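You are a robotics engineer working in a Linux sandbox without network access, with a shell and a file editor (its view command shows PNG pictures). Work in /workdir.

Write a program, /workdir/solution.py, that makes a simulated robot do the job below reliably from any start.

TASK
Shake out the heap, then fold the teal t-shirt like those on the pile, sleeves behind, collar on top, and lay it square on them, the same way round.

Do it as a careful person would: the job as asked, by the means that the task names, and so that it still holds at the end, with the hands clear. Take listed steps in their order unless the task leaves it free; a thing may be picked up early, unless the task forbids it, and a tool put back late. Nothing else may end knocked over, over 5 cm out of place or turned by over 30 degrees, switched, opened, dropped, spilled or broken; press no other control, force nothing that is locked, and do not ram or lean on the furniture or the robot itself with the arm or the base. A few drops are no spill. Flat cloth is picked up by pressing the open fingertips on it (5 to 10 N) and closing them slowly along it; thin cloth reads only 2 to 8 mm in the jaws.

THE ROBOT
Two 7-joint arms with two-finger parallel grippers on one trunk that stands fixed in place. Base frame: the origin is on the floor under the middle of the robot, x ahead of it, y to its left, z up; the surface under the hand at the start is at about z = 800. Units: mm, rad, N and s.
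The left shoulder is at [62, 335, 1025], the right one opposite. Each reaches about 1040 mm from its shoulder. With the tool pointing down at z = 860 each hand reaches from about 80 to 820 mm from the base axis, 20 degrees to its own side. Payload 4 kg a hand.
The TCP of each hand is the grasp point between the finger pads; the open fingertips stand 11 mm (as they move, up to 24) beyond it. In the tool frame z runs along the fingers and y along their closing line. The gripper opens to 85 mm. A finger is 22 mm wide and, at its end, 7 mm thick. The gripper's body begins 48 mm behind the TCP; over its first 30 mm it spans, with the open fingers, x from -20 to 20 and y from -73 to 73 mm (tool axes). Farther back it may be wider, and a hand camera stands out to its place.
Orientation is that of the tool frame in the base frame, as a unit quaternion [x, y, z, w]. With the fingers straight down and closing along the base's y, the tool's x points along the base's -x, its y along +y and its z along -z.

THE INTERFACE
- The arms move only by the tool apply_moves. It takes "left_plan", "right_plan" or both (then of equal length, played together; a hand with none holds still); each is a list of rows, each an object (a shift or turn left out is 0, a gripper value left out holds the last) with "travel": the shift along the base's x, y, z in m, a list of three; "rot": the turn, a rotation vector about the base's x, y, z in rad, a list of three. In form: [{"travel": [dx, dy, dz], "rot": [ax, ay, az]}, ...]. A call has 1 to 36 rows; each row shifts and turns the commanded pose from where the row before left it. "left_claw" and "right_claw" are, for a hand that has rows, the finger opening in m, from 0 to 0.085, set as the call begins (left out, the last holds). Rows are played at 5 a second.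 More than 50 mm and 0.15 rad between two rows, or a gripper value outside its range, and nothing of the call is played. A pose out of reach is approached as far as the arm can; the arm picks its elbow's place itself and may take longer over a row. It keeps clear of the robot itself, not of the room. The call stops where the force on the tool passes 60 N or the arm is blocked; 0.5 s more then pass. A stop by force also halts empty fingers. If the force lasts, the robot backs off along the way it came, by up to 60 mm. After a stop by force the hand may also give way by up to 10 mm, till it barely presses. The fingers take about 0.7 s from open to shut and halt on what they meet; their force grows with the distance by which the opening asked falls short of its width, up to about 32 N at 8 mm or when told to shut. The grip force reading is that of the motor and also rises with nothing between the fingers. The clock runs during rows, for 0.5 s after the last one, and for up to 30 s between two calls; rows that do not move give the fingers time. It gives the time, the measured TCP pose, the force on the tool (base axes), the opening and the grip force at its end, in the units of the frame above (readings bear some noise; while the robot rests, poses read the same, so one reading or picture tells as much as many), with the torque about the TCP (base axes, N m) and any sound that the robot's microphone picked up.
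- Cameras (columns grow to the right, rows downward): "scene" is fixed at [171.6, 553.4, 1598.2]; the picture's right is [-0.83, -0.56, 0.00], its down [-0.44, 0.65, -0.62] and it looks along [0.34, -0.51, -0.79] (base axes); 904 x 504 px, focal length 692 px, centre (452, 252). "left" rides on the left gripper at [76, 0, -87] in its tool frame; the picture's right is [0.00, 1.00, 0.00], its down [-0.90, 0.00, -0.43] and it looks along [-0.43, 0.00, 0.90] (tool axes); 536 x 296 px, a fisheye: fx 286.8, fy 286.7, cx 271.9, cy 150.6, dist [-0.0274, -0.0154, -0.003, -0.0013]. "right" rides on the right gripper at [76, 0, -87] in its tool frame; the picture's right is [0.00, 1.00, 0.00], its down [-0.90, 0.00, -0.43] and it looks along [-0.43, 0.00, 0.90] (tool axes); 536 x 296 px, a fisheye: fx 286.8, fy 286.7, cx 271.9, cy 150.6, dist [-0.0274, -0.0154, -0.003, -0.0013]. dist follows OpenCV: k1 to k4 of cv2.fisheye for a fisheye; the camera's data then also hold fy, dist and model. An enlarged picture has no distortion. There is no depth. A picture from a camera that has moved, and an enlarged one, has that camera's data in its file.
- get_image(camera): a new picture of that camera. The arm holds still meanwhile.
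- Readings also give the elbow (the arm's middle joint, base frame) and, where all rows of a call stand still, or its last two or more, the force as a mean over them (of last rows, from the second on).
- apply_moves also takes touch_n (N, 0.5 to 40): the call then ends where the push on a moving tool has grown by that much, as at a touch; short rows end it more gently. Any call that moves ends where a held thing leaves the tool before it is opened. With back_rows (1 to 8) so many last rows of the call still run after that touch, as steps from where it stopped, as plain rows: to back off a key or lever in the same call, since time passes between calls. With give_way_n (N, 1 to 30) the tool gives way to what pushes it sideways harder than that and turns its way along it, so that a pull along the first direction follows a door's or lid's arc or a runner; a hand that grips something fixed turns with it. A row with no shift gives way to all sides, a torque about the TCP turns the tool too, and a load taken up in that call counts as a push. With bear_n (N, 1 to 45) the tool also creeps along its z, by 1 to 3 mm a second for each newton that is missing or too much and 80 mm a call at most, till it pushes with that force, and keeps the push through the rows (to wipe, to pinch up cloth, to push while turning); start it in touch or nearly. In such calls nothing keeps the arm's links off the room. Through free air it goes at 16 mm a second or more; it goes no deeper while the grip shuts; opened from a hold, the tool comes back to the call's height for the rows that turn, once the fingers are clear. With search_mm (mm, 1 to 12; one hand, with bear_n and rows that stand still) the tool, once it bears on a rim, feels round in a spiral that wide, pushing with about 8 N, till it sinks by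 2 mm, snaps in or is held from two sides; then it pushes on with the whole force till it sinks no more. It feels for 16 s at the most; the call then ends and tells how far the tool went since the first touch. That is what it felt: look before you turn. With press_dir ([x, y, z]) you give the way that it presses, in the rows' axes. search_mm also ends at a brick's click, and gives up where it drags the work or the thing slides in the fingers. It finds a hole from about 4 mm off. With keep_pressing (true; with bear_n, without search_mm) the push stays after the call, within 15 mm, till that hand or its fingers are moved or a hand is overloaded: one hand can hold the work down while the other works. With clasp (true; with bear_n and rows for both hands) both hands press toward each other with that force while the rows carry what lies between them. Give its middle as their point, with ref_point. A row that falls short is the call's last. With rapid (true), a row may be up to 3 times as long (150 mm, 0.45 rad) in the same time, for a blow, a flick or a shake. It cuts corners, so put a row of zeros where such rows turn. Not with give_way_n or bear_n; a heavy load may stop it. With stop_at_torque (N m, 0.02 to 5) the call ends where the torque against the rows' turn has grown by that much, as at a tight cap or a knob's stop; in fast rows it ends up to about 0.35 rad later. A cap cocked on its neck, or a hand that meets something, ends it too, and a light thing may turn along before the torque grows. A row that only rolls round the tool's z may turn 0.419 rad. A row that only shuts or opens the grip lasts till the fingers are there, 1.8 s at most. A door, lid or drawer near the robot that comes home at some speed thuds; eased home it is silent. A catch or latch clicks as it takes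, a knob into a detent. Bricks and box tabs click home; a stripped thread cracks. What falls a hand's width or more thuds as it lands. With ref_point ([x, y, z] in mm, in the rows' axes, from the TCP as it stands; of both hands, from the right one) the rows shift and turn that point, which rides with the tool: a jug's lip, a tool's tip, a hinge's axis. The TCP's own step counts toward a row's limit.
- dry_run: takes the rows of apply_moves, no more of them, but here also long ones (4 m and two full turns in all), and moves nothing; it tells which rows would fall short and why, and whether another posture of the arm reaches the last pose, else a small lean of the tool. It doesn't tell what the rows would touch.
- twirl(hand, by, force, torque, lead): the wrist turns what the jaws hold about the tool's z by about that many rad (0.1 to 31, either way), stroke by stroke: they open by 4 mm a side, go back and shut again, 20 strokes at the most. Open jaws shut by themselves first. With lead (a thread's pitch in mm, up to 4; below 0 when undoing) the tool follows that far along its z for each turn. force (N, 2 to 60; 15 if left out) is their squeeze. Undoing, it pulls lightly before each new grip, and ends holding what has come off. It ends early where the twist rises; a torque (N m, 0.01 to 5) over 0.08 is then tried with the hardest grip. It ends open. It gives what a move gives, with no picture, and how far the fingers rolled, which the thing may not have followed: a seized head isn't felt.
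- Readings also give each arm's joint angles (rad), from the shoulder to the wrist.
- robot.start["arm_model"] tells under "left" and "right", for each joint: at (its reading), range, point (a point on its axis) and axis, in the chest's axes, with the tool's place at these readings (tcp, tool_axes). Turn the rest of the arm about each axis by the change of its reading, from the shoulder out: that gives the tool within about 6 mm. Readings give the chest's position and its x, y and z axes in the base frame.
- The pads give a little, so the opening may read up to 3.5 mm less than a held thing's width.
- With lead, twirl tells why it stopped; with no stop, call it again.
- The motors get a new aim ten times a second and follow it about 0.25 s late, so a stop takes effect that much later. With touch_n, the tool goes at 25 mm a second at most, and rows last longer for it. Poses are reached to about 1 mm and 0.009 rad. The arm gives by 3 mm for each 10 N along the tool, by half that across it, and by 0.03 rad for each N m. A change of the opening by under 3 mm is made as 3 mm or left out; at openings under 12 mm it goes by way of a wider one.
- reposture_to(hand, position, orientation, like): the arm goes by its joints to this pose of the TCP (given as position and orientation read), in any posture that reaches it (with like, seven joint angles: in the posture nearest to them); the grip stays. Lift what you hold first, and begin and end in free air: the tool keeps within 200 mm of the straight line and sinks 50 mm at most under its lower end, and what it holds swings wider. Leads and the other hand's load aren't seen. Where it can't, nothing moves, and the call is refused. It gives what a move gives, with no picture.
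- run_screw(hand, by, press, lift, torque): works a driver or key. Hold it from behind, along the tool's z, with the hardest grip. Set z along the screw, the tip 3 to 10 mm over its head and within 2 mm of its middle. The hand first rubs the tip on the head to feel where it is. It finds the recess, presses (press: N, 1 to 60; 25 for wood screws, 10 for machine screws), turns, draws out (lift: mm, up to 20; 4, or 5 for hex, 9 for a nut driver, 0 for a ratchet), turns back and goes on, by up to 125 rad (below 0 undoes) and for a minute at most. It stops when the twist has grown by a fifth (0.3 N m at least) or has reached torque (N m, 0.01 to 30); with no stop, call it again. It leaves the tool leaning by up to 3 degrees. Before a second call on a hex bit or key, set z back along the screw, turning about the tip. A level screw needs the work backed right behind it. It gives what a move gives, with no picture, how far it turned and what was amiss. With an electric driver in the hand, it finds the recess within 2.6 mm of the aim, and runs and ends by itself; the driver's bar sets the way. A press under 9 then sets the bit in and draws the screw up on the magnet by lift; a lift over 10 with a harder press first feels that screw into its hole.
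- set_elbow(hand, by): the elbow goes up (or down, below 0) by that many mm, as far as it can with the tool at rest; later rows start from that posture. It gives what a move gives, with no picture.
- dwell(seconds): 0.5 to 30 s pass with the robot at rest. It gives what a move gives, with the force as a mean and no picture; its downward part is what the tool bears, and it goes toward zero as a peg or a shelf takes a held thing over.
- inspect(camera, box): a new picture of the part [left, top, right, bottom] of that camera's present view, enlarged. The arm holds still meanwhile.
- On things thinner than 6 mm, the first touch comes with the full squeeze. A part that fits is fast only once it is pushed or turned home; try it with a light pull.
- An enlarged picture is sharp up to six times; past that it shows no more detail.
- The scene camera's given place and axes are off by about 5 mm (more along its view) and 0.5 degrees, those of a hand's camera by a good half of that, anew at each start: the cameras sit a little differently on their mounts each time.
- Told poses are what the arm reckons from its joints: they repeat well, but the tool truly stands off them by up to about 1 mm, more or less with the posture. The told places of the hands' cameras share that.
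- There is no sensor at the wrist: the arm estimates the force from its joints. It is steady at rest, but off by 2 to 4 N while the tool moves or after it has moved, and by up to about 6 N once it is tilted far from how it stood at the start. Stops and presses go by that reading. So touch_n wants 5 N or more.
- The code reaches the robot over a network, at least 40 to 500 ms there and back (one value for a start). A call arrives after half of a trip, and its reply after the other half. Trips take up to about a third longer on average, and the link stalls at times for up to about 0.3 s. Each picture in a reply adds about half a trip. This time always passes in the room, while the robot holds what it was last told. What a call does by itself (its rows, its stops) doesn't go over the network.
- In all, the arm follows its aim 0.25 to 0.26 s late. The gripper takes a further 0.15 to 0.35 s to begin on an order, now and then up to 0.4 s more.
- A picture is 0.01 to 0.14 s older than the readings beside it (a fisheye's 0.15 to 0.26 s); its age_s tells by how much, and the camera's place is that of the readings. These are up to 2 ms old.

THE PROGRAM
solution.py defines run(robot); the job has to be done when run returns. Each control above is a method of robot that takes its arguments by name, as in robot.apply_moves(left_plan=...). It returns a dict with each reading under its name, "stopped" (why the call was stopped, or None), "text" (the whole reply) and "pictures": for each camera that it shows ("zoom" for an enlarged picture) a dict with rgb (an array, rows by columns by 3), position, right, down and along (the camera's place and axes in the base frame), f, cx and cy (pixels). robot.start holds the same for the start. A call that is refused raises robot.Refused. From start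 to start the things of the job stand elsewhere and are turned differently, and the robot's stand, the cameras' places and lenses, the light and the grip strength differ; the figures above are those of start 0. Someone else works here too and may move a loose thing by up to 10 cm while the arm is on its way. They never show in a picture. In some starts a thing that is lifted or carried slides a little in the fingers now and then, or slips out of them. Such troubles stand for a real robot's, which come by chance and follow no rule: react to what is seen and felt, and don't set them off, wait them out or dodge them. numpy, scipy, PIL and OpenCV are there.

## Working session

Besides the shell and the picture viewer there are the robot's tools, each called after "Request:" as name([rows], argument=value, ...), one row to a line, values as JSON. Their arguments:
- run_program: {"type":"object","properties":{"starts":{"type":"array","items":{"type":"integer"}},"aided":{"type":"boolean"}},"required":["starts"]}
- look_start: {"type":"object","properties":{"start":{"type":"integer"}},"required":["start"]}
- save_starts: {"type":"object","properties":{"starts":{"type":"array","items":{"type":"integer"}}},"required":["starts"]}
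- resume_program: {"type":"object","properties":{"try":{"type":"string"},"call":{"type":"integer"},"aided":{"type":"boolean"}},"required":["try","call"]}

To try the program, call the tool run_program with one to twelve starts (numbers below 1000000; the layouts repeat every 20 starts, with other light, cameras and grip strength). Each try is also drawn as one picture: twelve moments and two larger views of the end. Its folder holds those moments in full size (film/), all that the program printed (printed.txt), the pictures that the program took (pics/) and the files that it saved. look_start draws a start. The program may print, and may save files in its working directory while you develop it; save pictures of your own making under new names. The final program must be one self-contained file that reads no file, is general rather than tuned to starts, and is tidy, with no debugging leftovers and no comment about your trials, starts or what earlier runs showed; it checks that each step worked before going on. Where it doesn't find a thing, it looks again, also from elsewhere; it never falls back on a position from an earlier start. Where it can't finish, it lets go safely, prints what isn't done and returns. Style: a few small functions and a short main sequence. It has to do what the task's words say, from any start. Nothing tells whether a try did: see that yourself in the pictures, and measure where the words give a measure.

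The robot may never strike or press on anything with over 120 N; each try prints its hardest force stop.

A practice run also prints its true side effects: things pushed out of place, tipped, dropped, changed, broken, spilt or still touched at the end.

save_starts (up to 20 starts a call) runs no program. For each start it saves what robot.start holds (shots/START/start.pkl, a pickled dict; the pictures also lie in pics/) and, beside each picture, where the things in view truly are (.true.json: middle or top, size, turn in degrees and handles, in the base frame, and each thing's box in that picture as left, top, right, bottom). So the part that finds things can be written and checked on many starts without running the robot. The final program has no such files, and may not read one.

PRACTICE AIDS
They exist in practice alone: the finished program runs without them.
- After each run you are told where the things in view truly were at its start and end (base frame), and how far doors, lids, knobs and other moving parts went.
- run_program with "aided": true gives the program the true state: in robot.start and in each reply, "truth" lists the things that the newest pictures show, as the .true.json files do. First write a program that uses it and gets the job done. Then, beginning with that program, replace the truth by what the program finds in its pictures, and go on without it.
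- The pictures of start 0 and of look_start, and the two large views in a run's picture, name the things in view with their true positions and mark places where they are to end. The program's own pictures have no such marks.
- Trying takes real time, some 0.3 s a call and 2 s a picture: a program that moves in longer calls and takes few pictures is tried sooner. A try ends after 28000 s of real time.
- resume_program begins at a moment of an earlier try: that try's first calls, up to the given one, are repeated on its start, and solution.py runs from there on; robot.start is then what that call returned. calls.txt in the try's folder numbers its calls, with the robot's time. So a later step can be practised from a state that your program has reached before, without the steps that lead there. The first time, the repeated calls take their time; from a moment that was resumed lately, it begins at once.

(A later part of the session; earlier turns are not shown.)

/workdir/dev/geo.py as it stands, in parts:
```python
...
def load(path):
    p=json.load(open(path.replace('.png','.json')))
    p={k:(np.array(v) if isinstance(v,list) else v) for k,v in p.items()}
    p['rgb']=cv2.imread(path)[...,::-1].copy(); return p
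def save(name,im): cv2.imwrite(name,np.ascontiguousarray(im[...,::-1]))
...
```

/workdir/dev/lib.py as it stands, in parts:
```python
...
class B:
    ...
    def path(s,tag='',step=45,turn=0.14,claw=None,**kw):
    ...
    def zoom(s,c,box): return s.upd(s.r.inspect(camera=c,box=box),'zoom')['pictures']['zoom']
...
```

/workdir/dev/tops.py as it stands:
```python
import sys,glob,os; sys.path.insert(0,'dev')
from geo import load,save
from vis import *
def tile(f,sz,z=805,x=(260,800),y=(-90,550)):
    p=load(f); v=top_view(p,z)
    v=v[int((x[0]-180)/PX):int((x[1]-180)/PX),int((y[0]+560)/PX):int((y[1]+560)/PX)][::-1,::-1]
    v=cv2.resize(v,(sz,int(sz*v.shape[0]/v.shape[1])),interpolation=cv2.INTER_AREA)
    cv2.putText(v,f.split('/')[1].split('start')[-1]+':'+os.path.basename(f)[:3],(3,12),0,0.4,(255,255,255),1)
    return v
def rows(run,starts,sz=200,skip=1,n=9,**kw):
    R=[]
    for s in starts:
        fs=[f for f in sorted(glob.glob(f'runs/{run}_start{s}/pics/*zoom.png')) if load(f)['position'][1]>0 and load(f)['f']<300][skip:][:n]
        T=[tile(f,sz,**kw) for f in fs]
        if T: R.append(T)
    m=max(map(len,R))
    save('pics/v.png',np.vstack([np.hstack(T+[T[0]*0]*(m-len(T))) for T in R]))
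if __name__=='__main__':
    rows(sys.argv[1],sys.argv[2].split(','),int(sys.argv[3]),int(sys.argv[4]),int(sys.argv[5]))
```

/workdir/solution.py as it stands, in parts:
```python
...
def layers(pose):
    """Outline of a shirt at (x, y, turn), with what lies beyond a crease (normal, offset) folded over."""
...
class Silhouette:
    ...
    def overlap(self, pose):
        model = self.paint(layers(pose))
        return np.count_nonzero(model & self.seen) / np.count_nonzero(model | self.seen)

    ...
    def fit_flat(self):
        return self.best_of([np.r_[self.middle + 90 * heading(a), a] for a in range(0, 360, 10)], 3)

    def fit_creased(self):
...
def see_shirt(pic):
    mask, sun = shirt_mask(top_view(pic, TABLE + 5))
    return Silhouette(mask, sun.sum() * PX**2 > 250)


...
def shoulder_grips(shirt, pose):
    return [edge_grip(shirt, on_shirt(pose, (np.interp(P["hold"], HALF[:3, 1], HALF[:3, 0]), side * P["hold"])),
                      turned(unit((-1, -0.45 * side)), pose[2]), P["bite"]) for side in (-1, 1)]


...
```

View /workdir/pics/v1.png

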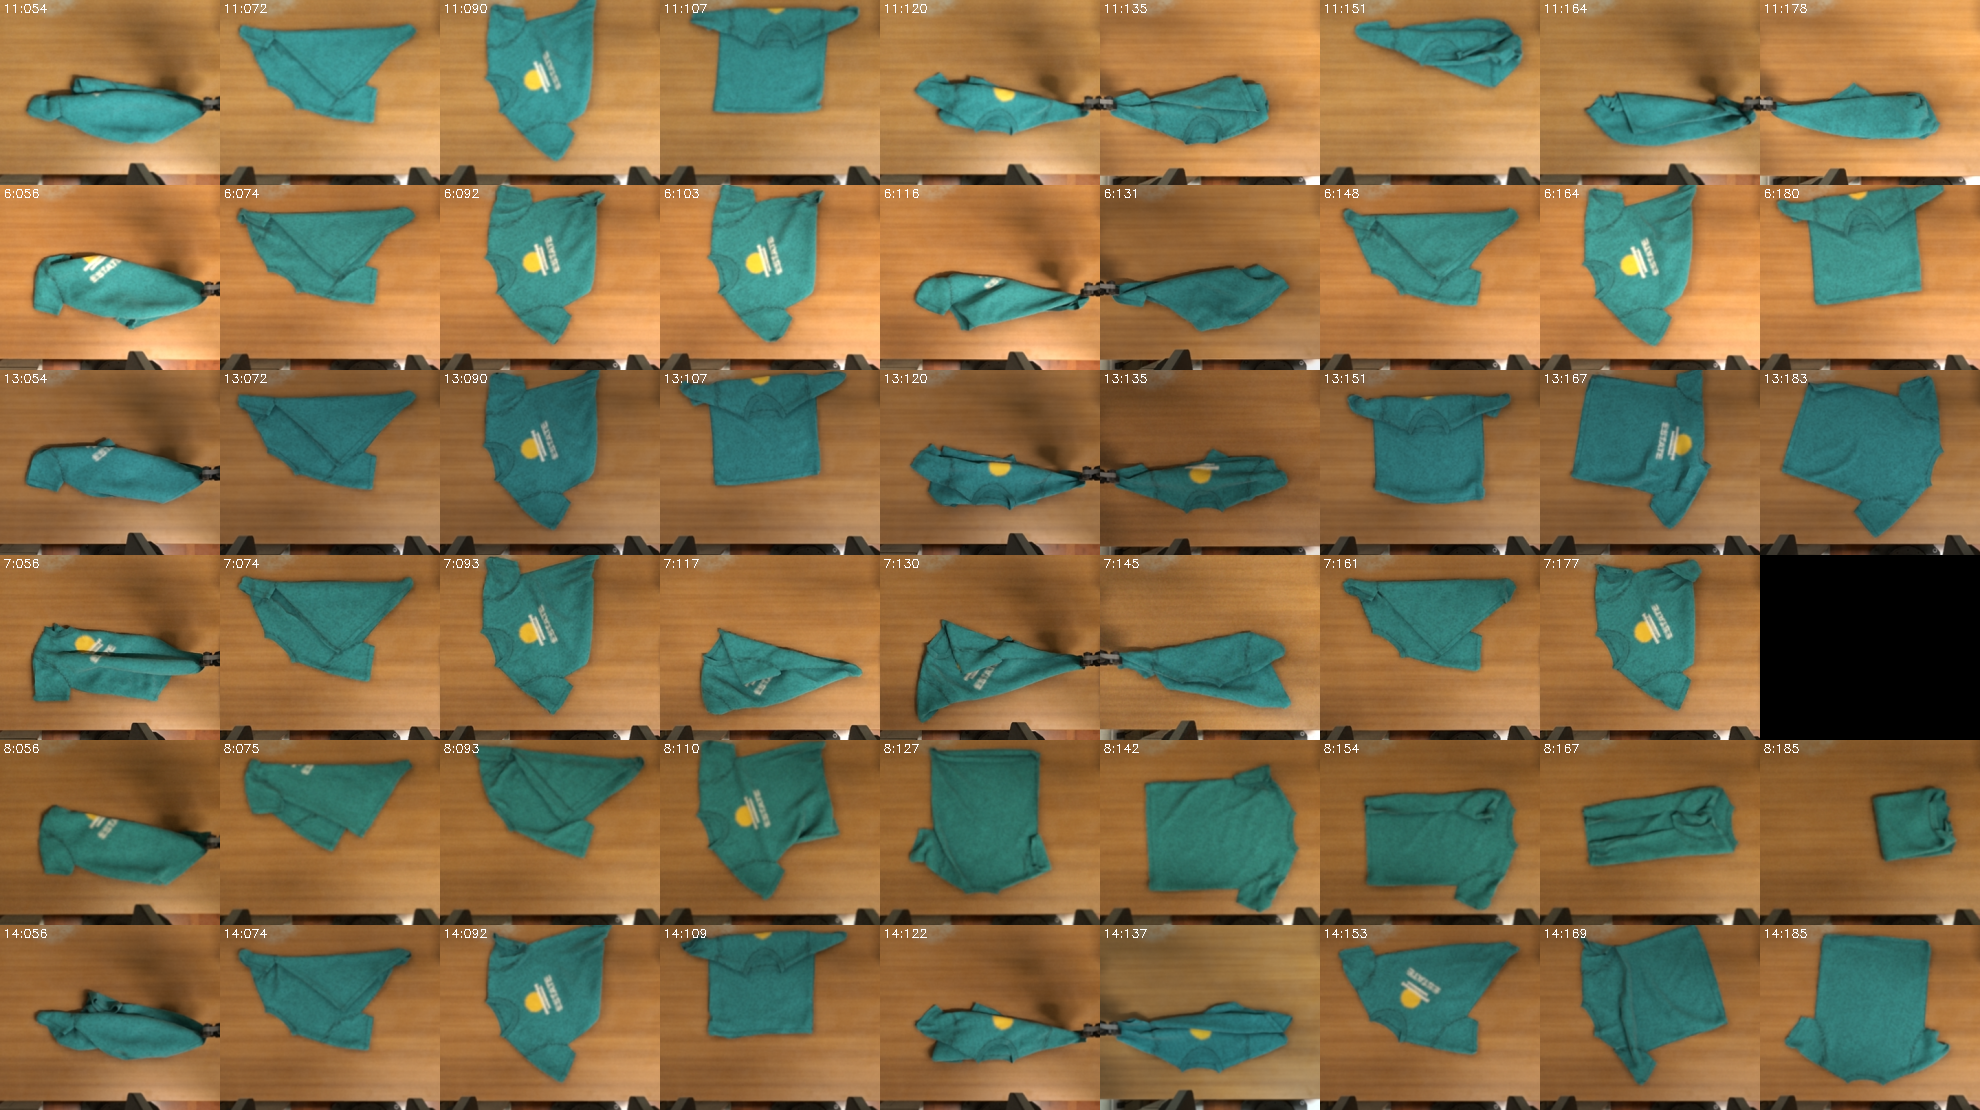

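```bash
cd /workdir && python3 - <<'E'
import cv2,glob,numpy as np
rows=[]
for s in (1,8):
    fs=sorted(glob.glob(f'runs/010_start{s}/pics/*.png'))
    z=[f for f in fs if 'zoom' in f]; sc=[f for f in fs if 'scene' in f and '000' not in f]
    print(z[-6:],sc)
    T=[cv2.resize(cv2.imread(f),(480,480)) for f in z[-6:] if cv2.imread(f).shape[0]==cv2.imread(f).shape[1]][-2:]
    T+=[cv2.resize(cv2.imread(f)[60:460,250:650],(480,480)) for f in sc[:2]]
    while len(T)<4: T.append(T[0]*0)
    rows.append(np.hstack(T[:4]))
cv2.imwrite('pics/v.png',np.vstack(rows))
E
grep -n 'TRUTH' runs/010_start1/log.txt | tail -8 | cut -c1-330;  grep -n 'fold_hem\|fold_over' runs/010_start1/log.txt | tail -8 | cut -c1-250
```

```text
['runs/010_start1/pics/173_zoom.png', 'runs/010_start1/pics/174_zoom.png', 'runs/010_start1/pics/185_zoom.png', 'runs/010_start1/pics/188_zoom.png', 'runs/010_start1/pics/191_zoom.png', 'runs/010_start1/pics/192_zoom.png'] ['runs/010_start1/pics/199_scene.png', 'runs/010_start1/pics/201_scene.png']
['runs/010_start8/pics/167_zoom.png', 'runs/010_start8/pics/168_zoom.png', 'runs/010_start8/pics/179_zoom.png', 'runs/010_start8/pics/182_zoom.png', 'runs/010_start8/pics/185_zoom.png', 'runs/010_start8/pics/186_zoom.png'] ['runs/010_start8/pics/193_scene.png', 'runs/010_start8/pics/195_scene.png']
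281:   TRUTH {'own_corners': [[474.0, 411.0, 818.0], [574.0, 399.0, 821.0], [491.0, 96.0, 819.0], [522.0, 111.0, 822.0]], 'neck': [517.0, -4.0, 802.0], 'lies_open': 0.54, 'top_z': 833.0, 'corners': [[421.0, 419.0, 802.0], [418.0, 12.0, 812.0], [603.0, 7.0, 809.0], [618.0, 404.0, 811.0]]}
283:   TRUTH {'own_corners': [[474.0, 411.0, 818.0], [574.0, 399.0, 821.0], [491.0, 96.0, 819.0], [522.0, 111.0, 822.0]], 'neck': [517.0, -4.0, 802.0], 'lies_open': 0.54, 'top_z': 833.0, 'corners': [[421.0, 419.0, 802.0], [418.0, 12.0, 812.0], [603.0, 7.0, 809.0], [618.0, 404.0, 811.0]]}
303:   TRUTH {'own_corners': [[470.0, 16.0, 808.0], [575.0, 20.0, 809.0], [492.0, 109.0, 817.0], [524.0, 120.0, 820.0]], 'neck': [519.0, 12.0, 802.0], 'lies_open': 0.28, 'top_z': 846.0, 'corners': [[419.0, 208.0, 808.0], [419.0, 26.0, 807.0], [609.0, 26.0, 807.0], [605.0, 220.0, 822.0]]}
307:   TRUTH {'own_corners': [[470.0, 16.0, 808.0], [575.0, 20.0, 809.0], [492.0, 109.0, 817.0], [524.0, 120.0, 820.0]], 'neck': [519.0, 12.0, 802.0], 'lies_open': 0.28, 'top_z': 846.0, 'corners': [[419.0, 208.0, 808.0], [419.0, 26.0, 807.0], [609.0, 26.0, 807.0], [605.0, 220.0, 822.0]]}
312:   TRUTH {'own_corners': [[470.0, 16.0, 808.0], [575.0, 20.0, 809.0], [492.0, 109.0, 817.0], [524.0, 120.0, 820.0]], 'neck': [519.0, 12.0, 802.0], 'lies_open': 0.28, 'top_z': 846.0, 'corners': [[419.0, 208.0, 808.0], [419.0, 26.0, 807.0], [609.0, 26.0, 807.0], [605.0, 220.0, 822.0]]}
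314:   TRUTH {'own_corners': [[470.0, 16.0, 808.0], [575.0, 20.0, 809.0], [492.0, 109.0, 817.0], [524.0, 120.0, 820.0]], 'neck': [519.0, 12.0, 802.0], 'lies_open': 0.28, 'top_z': 846.0, 'corners': [[419.0, 208.0, 808.0], [419.0, 26.0, 807.0], [609.0, 26.0, 807.0], [605.0, 220.0, 822.0]]}
329:   TRUTH {'own_corners': [[417.0, 115.0, 1105.0], [556.0, 133.0, 1099.0], [466.0, 83.0, 823.0], [498.0, 99.0, 826.0]], 'neck': [521.0, 6.0, 802.0], 'lies_open': 0.22, 'top_z': 1123.0, 'corners': [[370.0, 140.0, 1092.0], [422.0, -10.0, 803.0], [601.0, 45.0, 805.0], [557.0, 176.0, 906.0]]}
333:   TRUTH {'own_corners': [[305.0, -108.0, 1051.0], [328.0, -260.0, 1052.0], [396.0, -32.0, 820.0], [427.0, -54.0, 821.0]], 'neck': [483.0, -32.0, 804.0], 'lies_open': 0.27, 'top_z': 1081.0, 'corners': [[317.0, -257.0, 1054.0], [348.0, -281.0, 1063.0], [541.0, -22.0, 817.0], [443.0, 4.0, 812.0]]}
274:#134 t=330.9 w=3368 apply_m let_go<fold_over L[461, 370, 810, 6, 1, -92] f[0, 1, 0] o27.6 R[524, 115, 809, 0, 0, 88] f[0, -1, 2] o28.1  
276:#135 t=332.1 w=3381 apply_m let_go<fold_over L[461, 371, 880, 6, 0, -92] f[0, 0, 0] o27.6 R[523, 116, 879, 0, 0, 88] f[-1, 0, 0] o28.1  
287:#141 t=343.4 w=3403 apply_m pinch<fold_hem L[596, 403, 807, 0, 0, -1] f[-2, 1, 0] o40.1 R[451, 410, 814, 40, 15, 20] f[0, 0, 0] o40.3  
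289:#142 t=345.4 w=3419 apply_m pinch<fold_hem L[597, 403, 804, 0, 0, -1] f[-2, 1, 7] o40.1 R[451, 411, 810, 40, 15, 21] f[0, -1, 7] o40.8  
291:#143 t=347.1 w=3439 apply_m pinch<fold_hem L[598, 402, 805, 0, 0, -1] f[0, 0, 6] o3.6 R[453, 411, 811, 40, 15, 20] f[1, -1, 7] o2.9  
294:#144 t=352.5 w=3501 apply_m fold_over<fold_hem L[593, 45, 818, 0, 0, -1] f[0, 1, 1] o3.6 R[447, 46, 818, 18, 18, 20] f[0, 0, 2] o2.9  
296:#145 t=354.1 w=3518 apply_m let_go<fold_over L[593, 45, 818, 0, 0, -1] f[0, 1, 0] o27.6 R[447, 46, 818, 18, 18, 20] f[0, 0, 0] o27.6  
298:#146 t=355.3 w=3532 apply_m let_go<fold_over L[593, 45, 887, 0, 0, -1] f[0, 1, 0] o27.6 R[447, 45, 888, 19, 18, 21] f[0, -1, 0] o28.1  
```

View /workdir/pics/v.png

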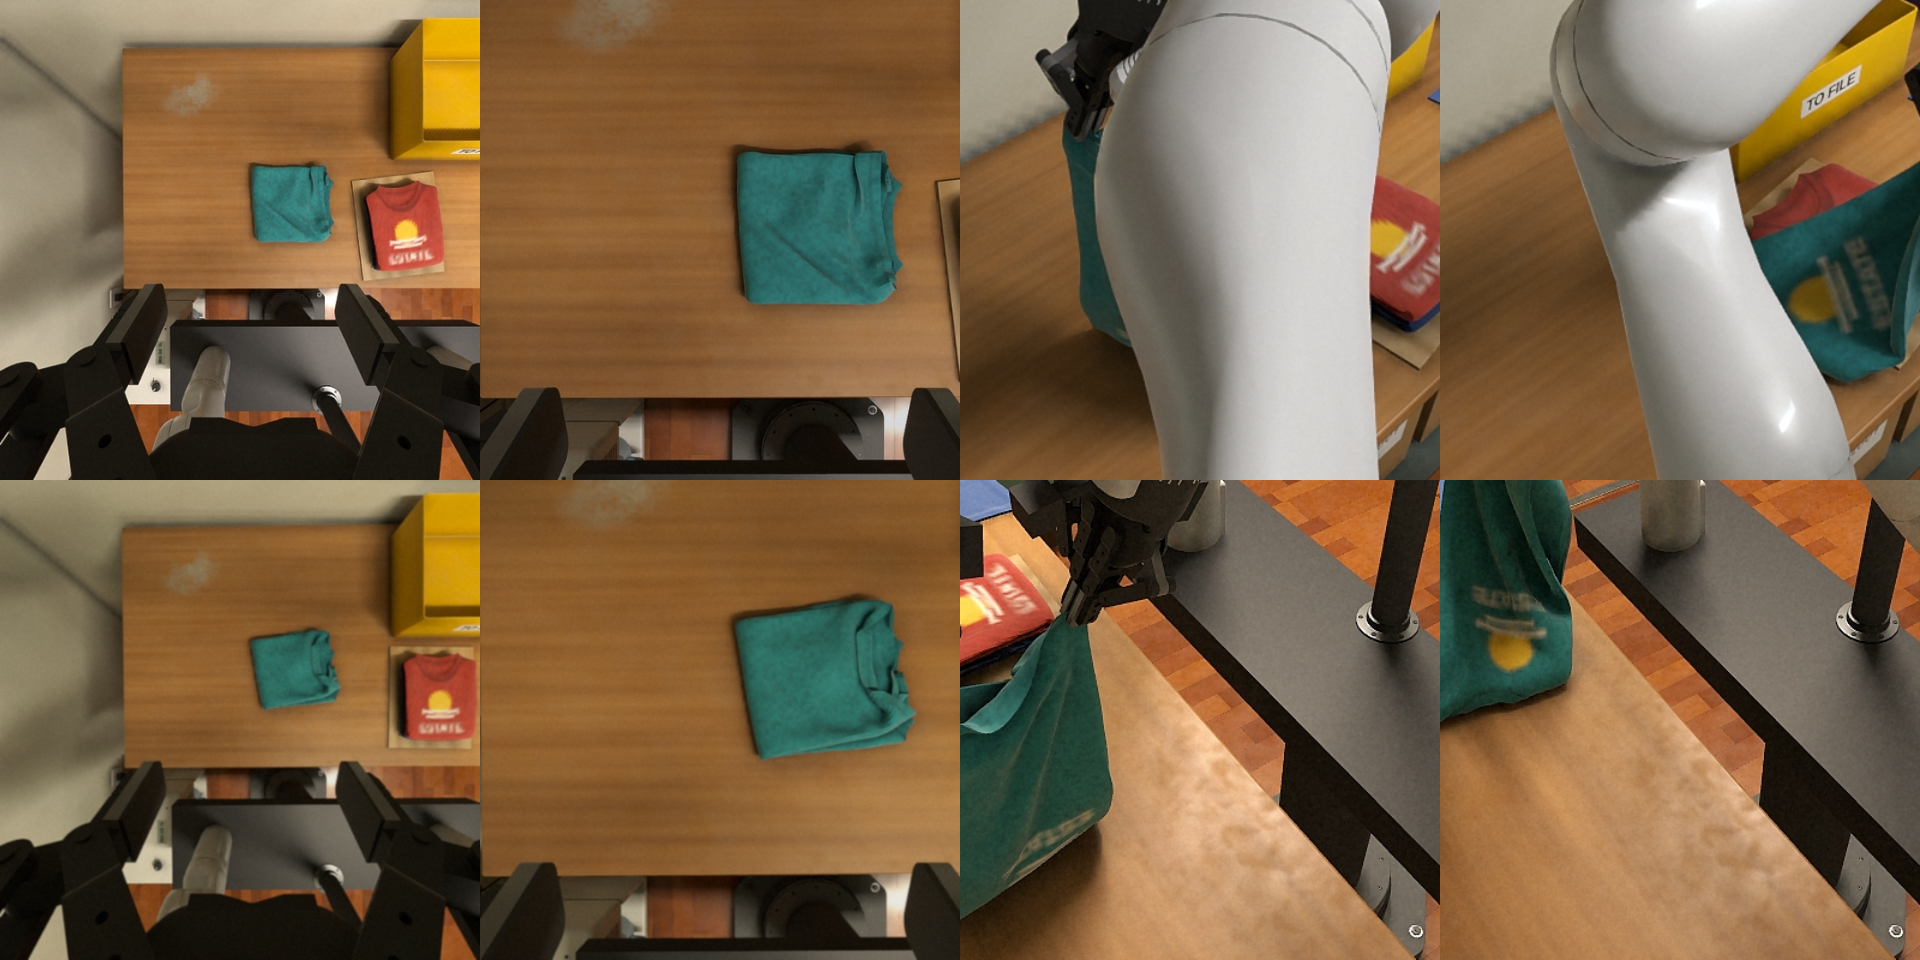

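```bash
cd /workdir && python3 - <<'E'
import cv2,glob,numpy as np,json
rows=[]
for s in (1,13,8,14):
    fs=sorted(glob.glob(f'runs/010_start{s}/pics/*zoom.png'))
    z=[f for f in fs if json.load(open(f[:-3]+'json'))['f']>400][:4]
    print(z, cv2.imread(z[0]).shape)
    T=[cv2.resize(cv2.imread(f)[60:420,40:440] if cv2.imread(f).shape[0]<600 else cv2.imread(f),(480,430)) for f in z]
    while len(T)<4: T.append(T[0]*0)
    rows.append(np.hstack(T[:4]))
cv2.imwrite('pics/v.png',np.vstack(rows[:3]))
E
for s in 1 13 8; do grep 'TRUTH' runs/010_start$s/log.txt | uniq | tail -7 | cut -c10-260; echo; done; cat shots/1/pics/*scene.true.json | head -c 2500
```

```text
['runs/010_start1/pics/149_zoom.png', 'runs/010_start1/pics/161_zoom.png', 'runs/010_start1/pics/174_zoom.png', 'runs/010_start1/pics/192_zoom.png'] (536, 536, 3)
['runs/010_start13/pics/199_zoom.png', 'runs/010_start13/pics/211_zoom.png', 'runs/010_start13/pics/223_zoom.png'] (536, 536, 3)
['runs/010_start8/pics/143_zoom.png', 'runs/010_start8/pics/156_zoom.png', 'runs/010_start8/pics/168_zoom.png', 'runs/010_start8/pics/186_zoom.png'] (536, 536, 3)
['runs/010_start14/pics/201_zoom.png'] (536, 536, 3)
{'own_corners': [[773.0, 362.0, 806.0], [755.0, 66.0, 819.0], [465.0, 44.0, 801.0], [430.0, 420.0, 828.0]], 'neck': [338.0, 240.0, 806.0], 'lies_open': 0.92, 'top_z': 828.0, 'corners': [[390.0, 72.0, 812.0], [759.0, 66.0, 809.0], [775.0, 373.0, 802.0]
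{'own_corners': [[367.0, 412.0, 810.0], [668.0, 395.0, 802.0], [752.0, 74.0, 810.0], [309.0, 122.0, 801.0]], 'neck': [520.0, -5.0, 802.0], 'lies_open': 0.91, 'top_z': 829.0, 'corners': [[360.0, 411.0, 802.0], [367.0, 50.0, 812.0], [752.0, 74.0, 810.0]
{'own_corners': [[388.0, 418.0, 810.0], [589.0, 394.0, 820.0], [496.0, 91.0, 830.0], [308.0, 120.0, 802.0]], 'neck': [529.0, -7.0, 802.0], 'lies_open': 0.73, 'top_z': 830.0, 'corners': [[338.0, 80.0, 803.0], [614.0, 4.0, 809.0], [633.0, 397.0, 810.0],
{'own_corners': [[474.0, 411.0, 818.0], [574.0, 399.0, 821.0], [491.0, 96.0, 819.0], [522.0, 111.0, 822.0]], 'neck': [517.0, -4.0, 802.0], 'lies_open': 0.54, 'top_z': 833.0, 'corners': [[421.0, 419.0, 802.0], [418.0, 12.0, 812.0], [603.0, 7.0, 809.0],
{'own_corners': [[470.0, 16.0, 808.0], [575.0, 20.0, 809.0], [492.0, 109.0, 817.0], [524.0, 120.0, 820.0]], 'neck': [519.0, 12.0, 802.0], 'lies_open': 0.28, 'top_z': 846.0, 'corners': [[419.0, 208.0, 808.0], [419.0, 26.0, 807.0], [609.0, 26.0, 807.0],
{'own_corners': [[417.0, 115.0, 1105.0], [556.0, 133.0, 1099.0], [466.0, 83.0, 823.0], [498.0, 99.0, 826.0]], 'neck': [521.0, 6.0, 802.0], 'lies_open': 0.22, 'top_z': 1123.0, 'corners': [[370.0, 140.0, 1092.0], [422.0, -10.0, 803.0], [601.0, 45.0, 805
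{'own_corners': [[305.0, -108.0, 1051.0], [328.0, -260.0, 1052.0], [396.0, -32.0, 820.0], [427.0, -54.0, 821.0]], 'neck': [483.0, -32.0, 804.0], 'lies_open': 0.27, 'top_z': 1081.0, 'corners': [[317.0, -257.0, 1054.0], [348.0, -281.0, 1063.0], [541.0, 

{'own_corners': [[552.0, 112.0, 802.0], [568.0, 213.0, 802.0], [477.0, 469.0, 855.0], [469.0, 6.0, 804.0]], 'neck': [403.0, 244.0, 802.0], 'lies_open': 0.37, 'top_z': 861.0, 'corners': [[457.0, 467.0, 842.0], [469.0, 6.0, 804.0], [544.0, 46.0, 821.0],
{'own_corners': [[433.0, 77.0, 802.0], [459.0, 363.0, 801.0], [701.0, 459.0, 818.0], [704.0, -3.0, 809.0]], 'neck': [619.0, 234.0, 806.0], 'lies_open': 0.7, 'top_z': 825.0, 'corners': [[446.0, 387.0, 818.0], [424.0, 72.0, 807.0], [726.0, -1.0, 810.0],
{'own_corners': [[776.0, 398.0, 806.0], [485.0, 457.0, 808.0], [337.0, 162.0, 805.0], [805.0, 94.0, 801.0]], 'neck': [567.0, 102.0, 802.0], 'lies_open': 0.85, 'top_z': 828.0, 'corners': [[485.0, 457.0, 808.0], [353.0, 144.0, 802.0], [808.0, 80.0, 808.
{'own_corners': [[498.0, 484.0, 802.0], [733.0, 388.0, 815.0], [774.0, 52.0, 812.0], [311.0, 205.0, 801.0]], 'neck': [516.0, 43.0, 802.0], 'lies_open': 0.97, 'top_z': 827.0, 'corners': [[311.0, 205.0, 801.0], [763.0, 46.0, 810.0], [757.0, 410.0, 806.0
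{'own_corners': [[394.0, 418.0, 802.0], [678.0, 394.0, 805.0], [758.0, 77.0, 810.0], [281.0, 94.0, 806.0]], 'neck': [518.0, -1.0, 802.0], 'lies_open': 0.95, 'top_z': 825.0, 'corners': [[281.0, 94.0, 806.0], [758.0, 77.0, 810.0], [689.0, 394.0, 802.0],
{'own_corners': [[403.0, 419.0, 802.0], [603.0, 402.0, 817.0], [491.0, 100.0, 818.0], [288.0, 99.0, 807.0]], 'neck': [526.0, -2.0, 802.0], 'lies_open': 0.78, 'top_z': 825.0, 'corners': [[288.0, 99.0, 807.0], [620.0, 7.0, 812.0], [642.0, 412.0, 812.0],
{'own_corners': [[482.0, 411.0, 830.0], [577.0, 408.0, 818.0], [473.0, 106.0, 818.0], [537.0, 100.0, 829.0]], 'neck': [498.0, 2.0, 802.0], 'lies_open': 0.54, 'top_z': 831.0, 'corners': [[409.0, 18.0, 803.0], [593.0, 10.0, 811.0], [625.0, 412.0, 811.0]

{'own_corners': [[761.0, 387.0, 826.0], [731.0, 103.0, 811.0], [419.0, 97.0, 822.0], [439.0, 452.0, 812.0]], 'neck': [352.0, 261.0, 803.0], 'lies_open': 0.86, 'top_z': 828.0, 'corners': [[445.0, 463.0, 813.0], [417.0, 57.0, 803.0], [748.0, 87.0, 814.0
{'own_corners': [[370.0, 407.0, 808.0], [665.0, 417.0, 811.0], [679.0, 64.0, 818.0], [301.0, 75.0, 802.0]], 'neck': [529.0, -6.0, 805.0], 'lies_open': 0.92, 'top_z': 824.0, 'corners': [[360.0, 408.0, 815.0], [316.0, 58.0, 809.0], [718.0, 63.0, 808.0],
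{'own_corners': [[385.0, 413.0, 807.0], [589.0, 411.0, 825.0], [551.0, 61.0, 821.0], [303.0, 75.0, 806.0]], 'neck': [538.0, -4.0, 805.0], 'lies_open': 0.78, 'top_z': 836.0, 'corners': [[376.0, 414.0, 813.0], [303.0, 75.0, 806.0], [644.0, 18.0, 806.0],
{'own_corners': [[483.0, 406.0, 810.0], [554.0, 413.0, 823.0], [560.0, 63.0, 814.0], [548.0, 84.0, 826.0]], 'neck': [545.0, -2.0, 805.0], 'lies_open': 0.52, 'top_z': 841.0, 'corners': [[431.0, 404.0, 808.0], [467.0, -6.0, 807.0], [652.0, 25.0, 806.0],
{'own_corners': [[546.0, 0.0, 805.0], [599.0, 19.0, 806.0], [555.0, 72.0, 811.0], [545.0, 89.0, 817.0]], 'neck': [543.0, 7.0, 802.0], 'lies_open': 0.27, 'top_z': 838.0, 'corners': [[440.0, 192.0, 819.0], [465.0, 1.0, 809.0], [648.0, 39.0, 803.0], [621
{'own_corners': [[495.0, 117.0, 1073.0], [574.0, 122.0, 1091.0], [558.0, 62.0, 811.0], [550.0, 77.0, 818.0]], 'neck': [546.0, -3.0, 803.0], 'lies_open': 0.21, 'top_z': 1115.0, 'corners': [[453.0, 135.0, 903.0], [469.0, -10.0, 807.0], [651.0, 30.0, 802
{'own_corners': [[340.0, -212.0, 1044.0], [323.0, -304.0, 1074.0], [460.0, -113.0, 826.0], [433.0, -131.0, 823.0]], 'neck': [464.0, -138.0, 802.0], 'lies_open': 0.26, 'top_z': 1085.0, 'corners': [[287.0, -210.0, 986.0], [345.0, -338.0, 1075.0], [552.0

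{"time_s": 0.0, "things": [{"name": "teal t-shirt", "centre": [484.0, 141.0, 832.0], "corners": [[385.0, 185.0, 802.0], [555.0, 42.0, 804.0], [585.0, 90.0, 804.0], [436.0, 258.0, 808.0]], "top_z": 911.0, "own_corners": [[563.0, 146.0, 801.0], [491.0, 137.0, 801.0], [435.0, 239.0, 801.0], [539.0, 64.0, 801.0]], "lies_open": 0.2, "neck": [400.0, 163.0, 805.0], "box": [343, 304, 483, 466]}, {"name": "folded red t-shirt", "centre": [455.0, -168.0, 837.0], "size": [189.0, 229.0, 21.0], "yaw": -83.0, "tilt": 0, "foot_top_z": [827.0, 848.0], "box": [507, 196, 688, 328]}, {"name": "folded blue t-shirt", "centre": [459.0, -168.0, 816.0], "size": [189.0, 229.0, 21.0], "yaw": -84.0, "tilt": 0, "foot_top_z": [804.0, 828.0], "box": [509, 263, 688, 337]}, {"name": "shirt board", "centre": [455.0, -171.0, 803.0], "size": [220.0, 270.0, 6.0], "yaw": -83.0, "tilt": 0, "foot_top_z": [800.0, 806.0], "box": [473, 200, 712, 369]}]}
```

View /workdir/pics/v.png

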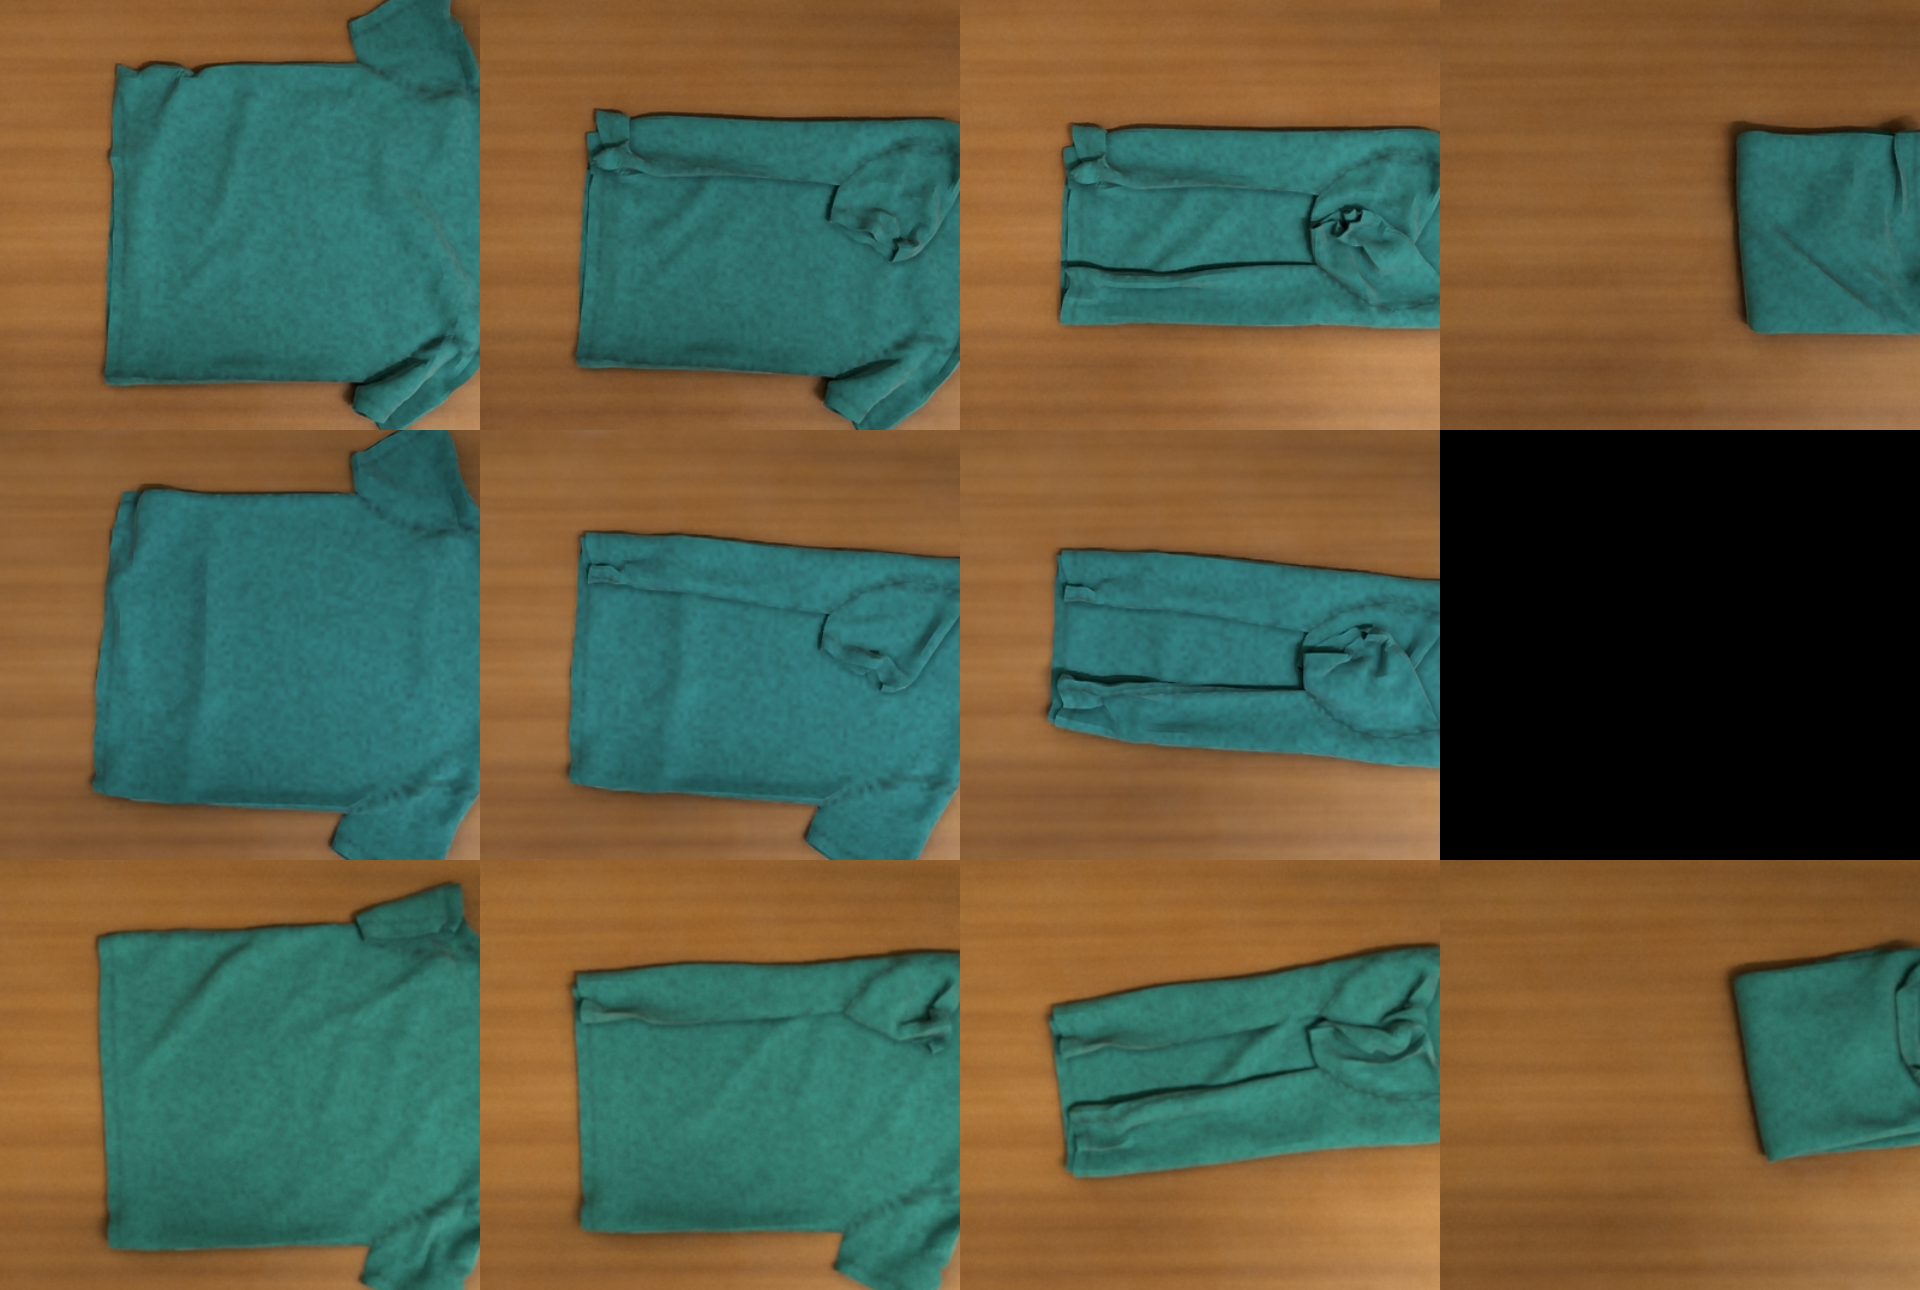

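```bash
cd /workdir && cat > dev/t5.py <<'E'
import sys,glob,os,json,time; sys.path.insert(0,'dev'); sys.path.insert(0,'.')
from geo import load,save
from solution import *
from tops import tile
T=[]
names=sys.argv[2:]
for n in names:
    s_,i=n.split(':'); f=f'runs/{sys.argv[1]}_start{s_}/pics/{i}_zoom.png'
    s=see_shirt(load(f)); t=time.time(); pose=s.fit_creased(); t=time.time()-t; fit=s.overlap(pose); flat=s.overlap(s.fit_flat())
    v=tile(f,280,x=(260,860)); sc=280/640
    q=lambda p:(int((550-p[1])*sc),int((860-p[0])*sc))
    for poly,c in zip(layers(pose),[(255,255,0),(255,0,255)]):
        if len(poly)>2: cv2.polylines(v,[np.array([q(p) for p in poly])],True,c,1)
    for (p,d),c in zip(shoulder_grips(s,pose),[(255,0,0),(255,255,255)]): cv2.line(v,q(p-20*d),q(p+20*d),c,2)
    cv2.putText(v,f'{fit:.2f} {flat:.2f} {int(s.face_up)} {t:.1f}s',(3,255),0,0.45,(255,255,255),1); T.append(v)
while len(T)%7: T.append(T[0]*0)
save('pics/v.png',np.vstack([np.hstack(T[i:i+7]) for i in range(0,len(T),7)]))
E
python3 dev/t5.py 010 1:074 0:074 2:072 3:072 4:072 5:073 11:072 6:074 13:072 7:074 8:075 14:074 2:090 8:093 3:107 4:107 6:148 7:161 14:153 1:092 0:092 5:091 11:090 11:107 13:151 13:167 14:169 1:109 8:110 5:108 0:109 2:107 8:127 1:133 7:177
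```

```text
(no output)
```

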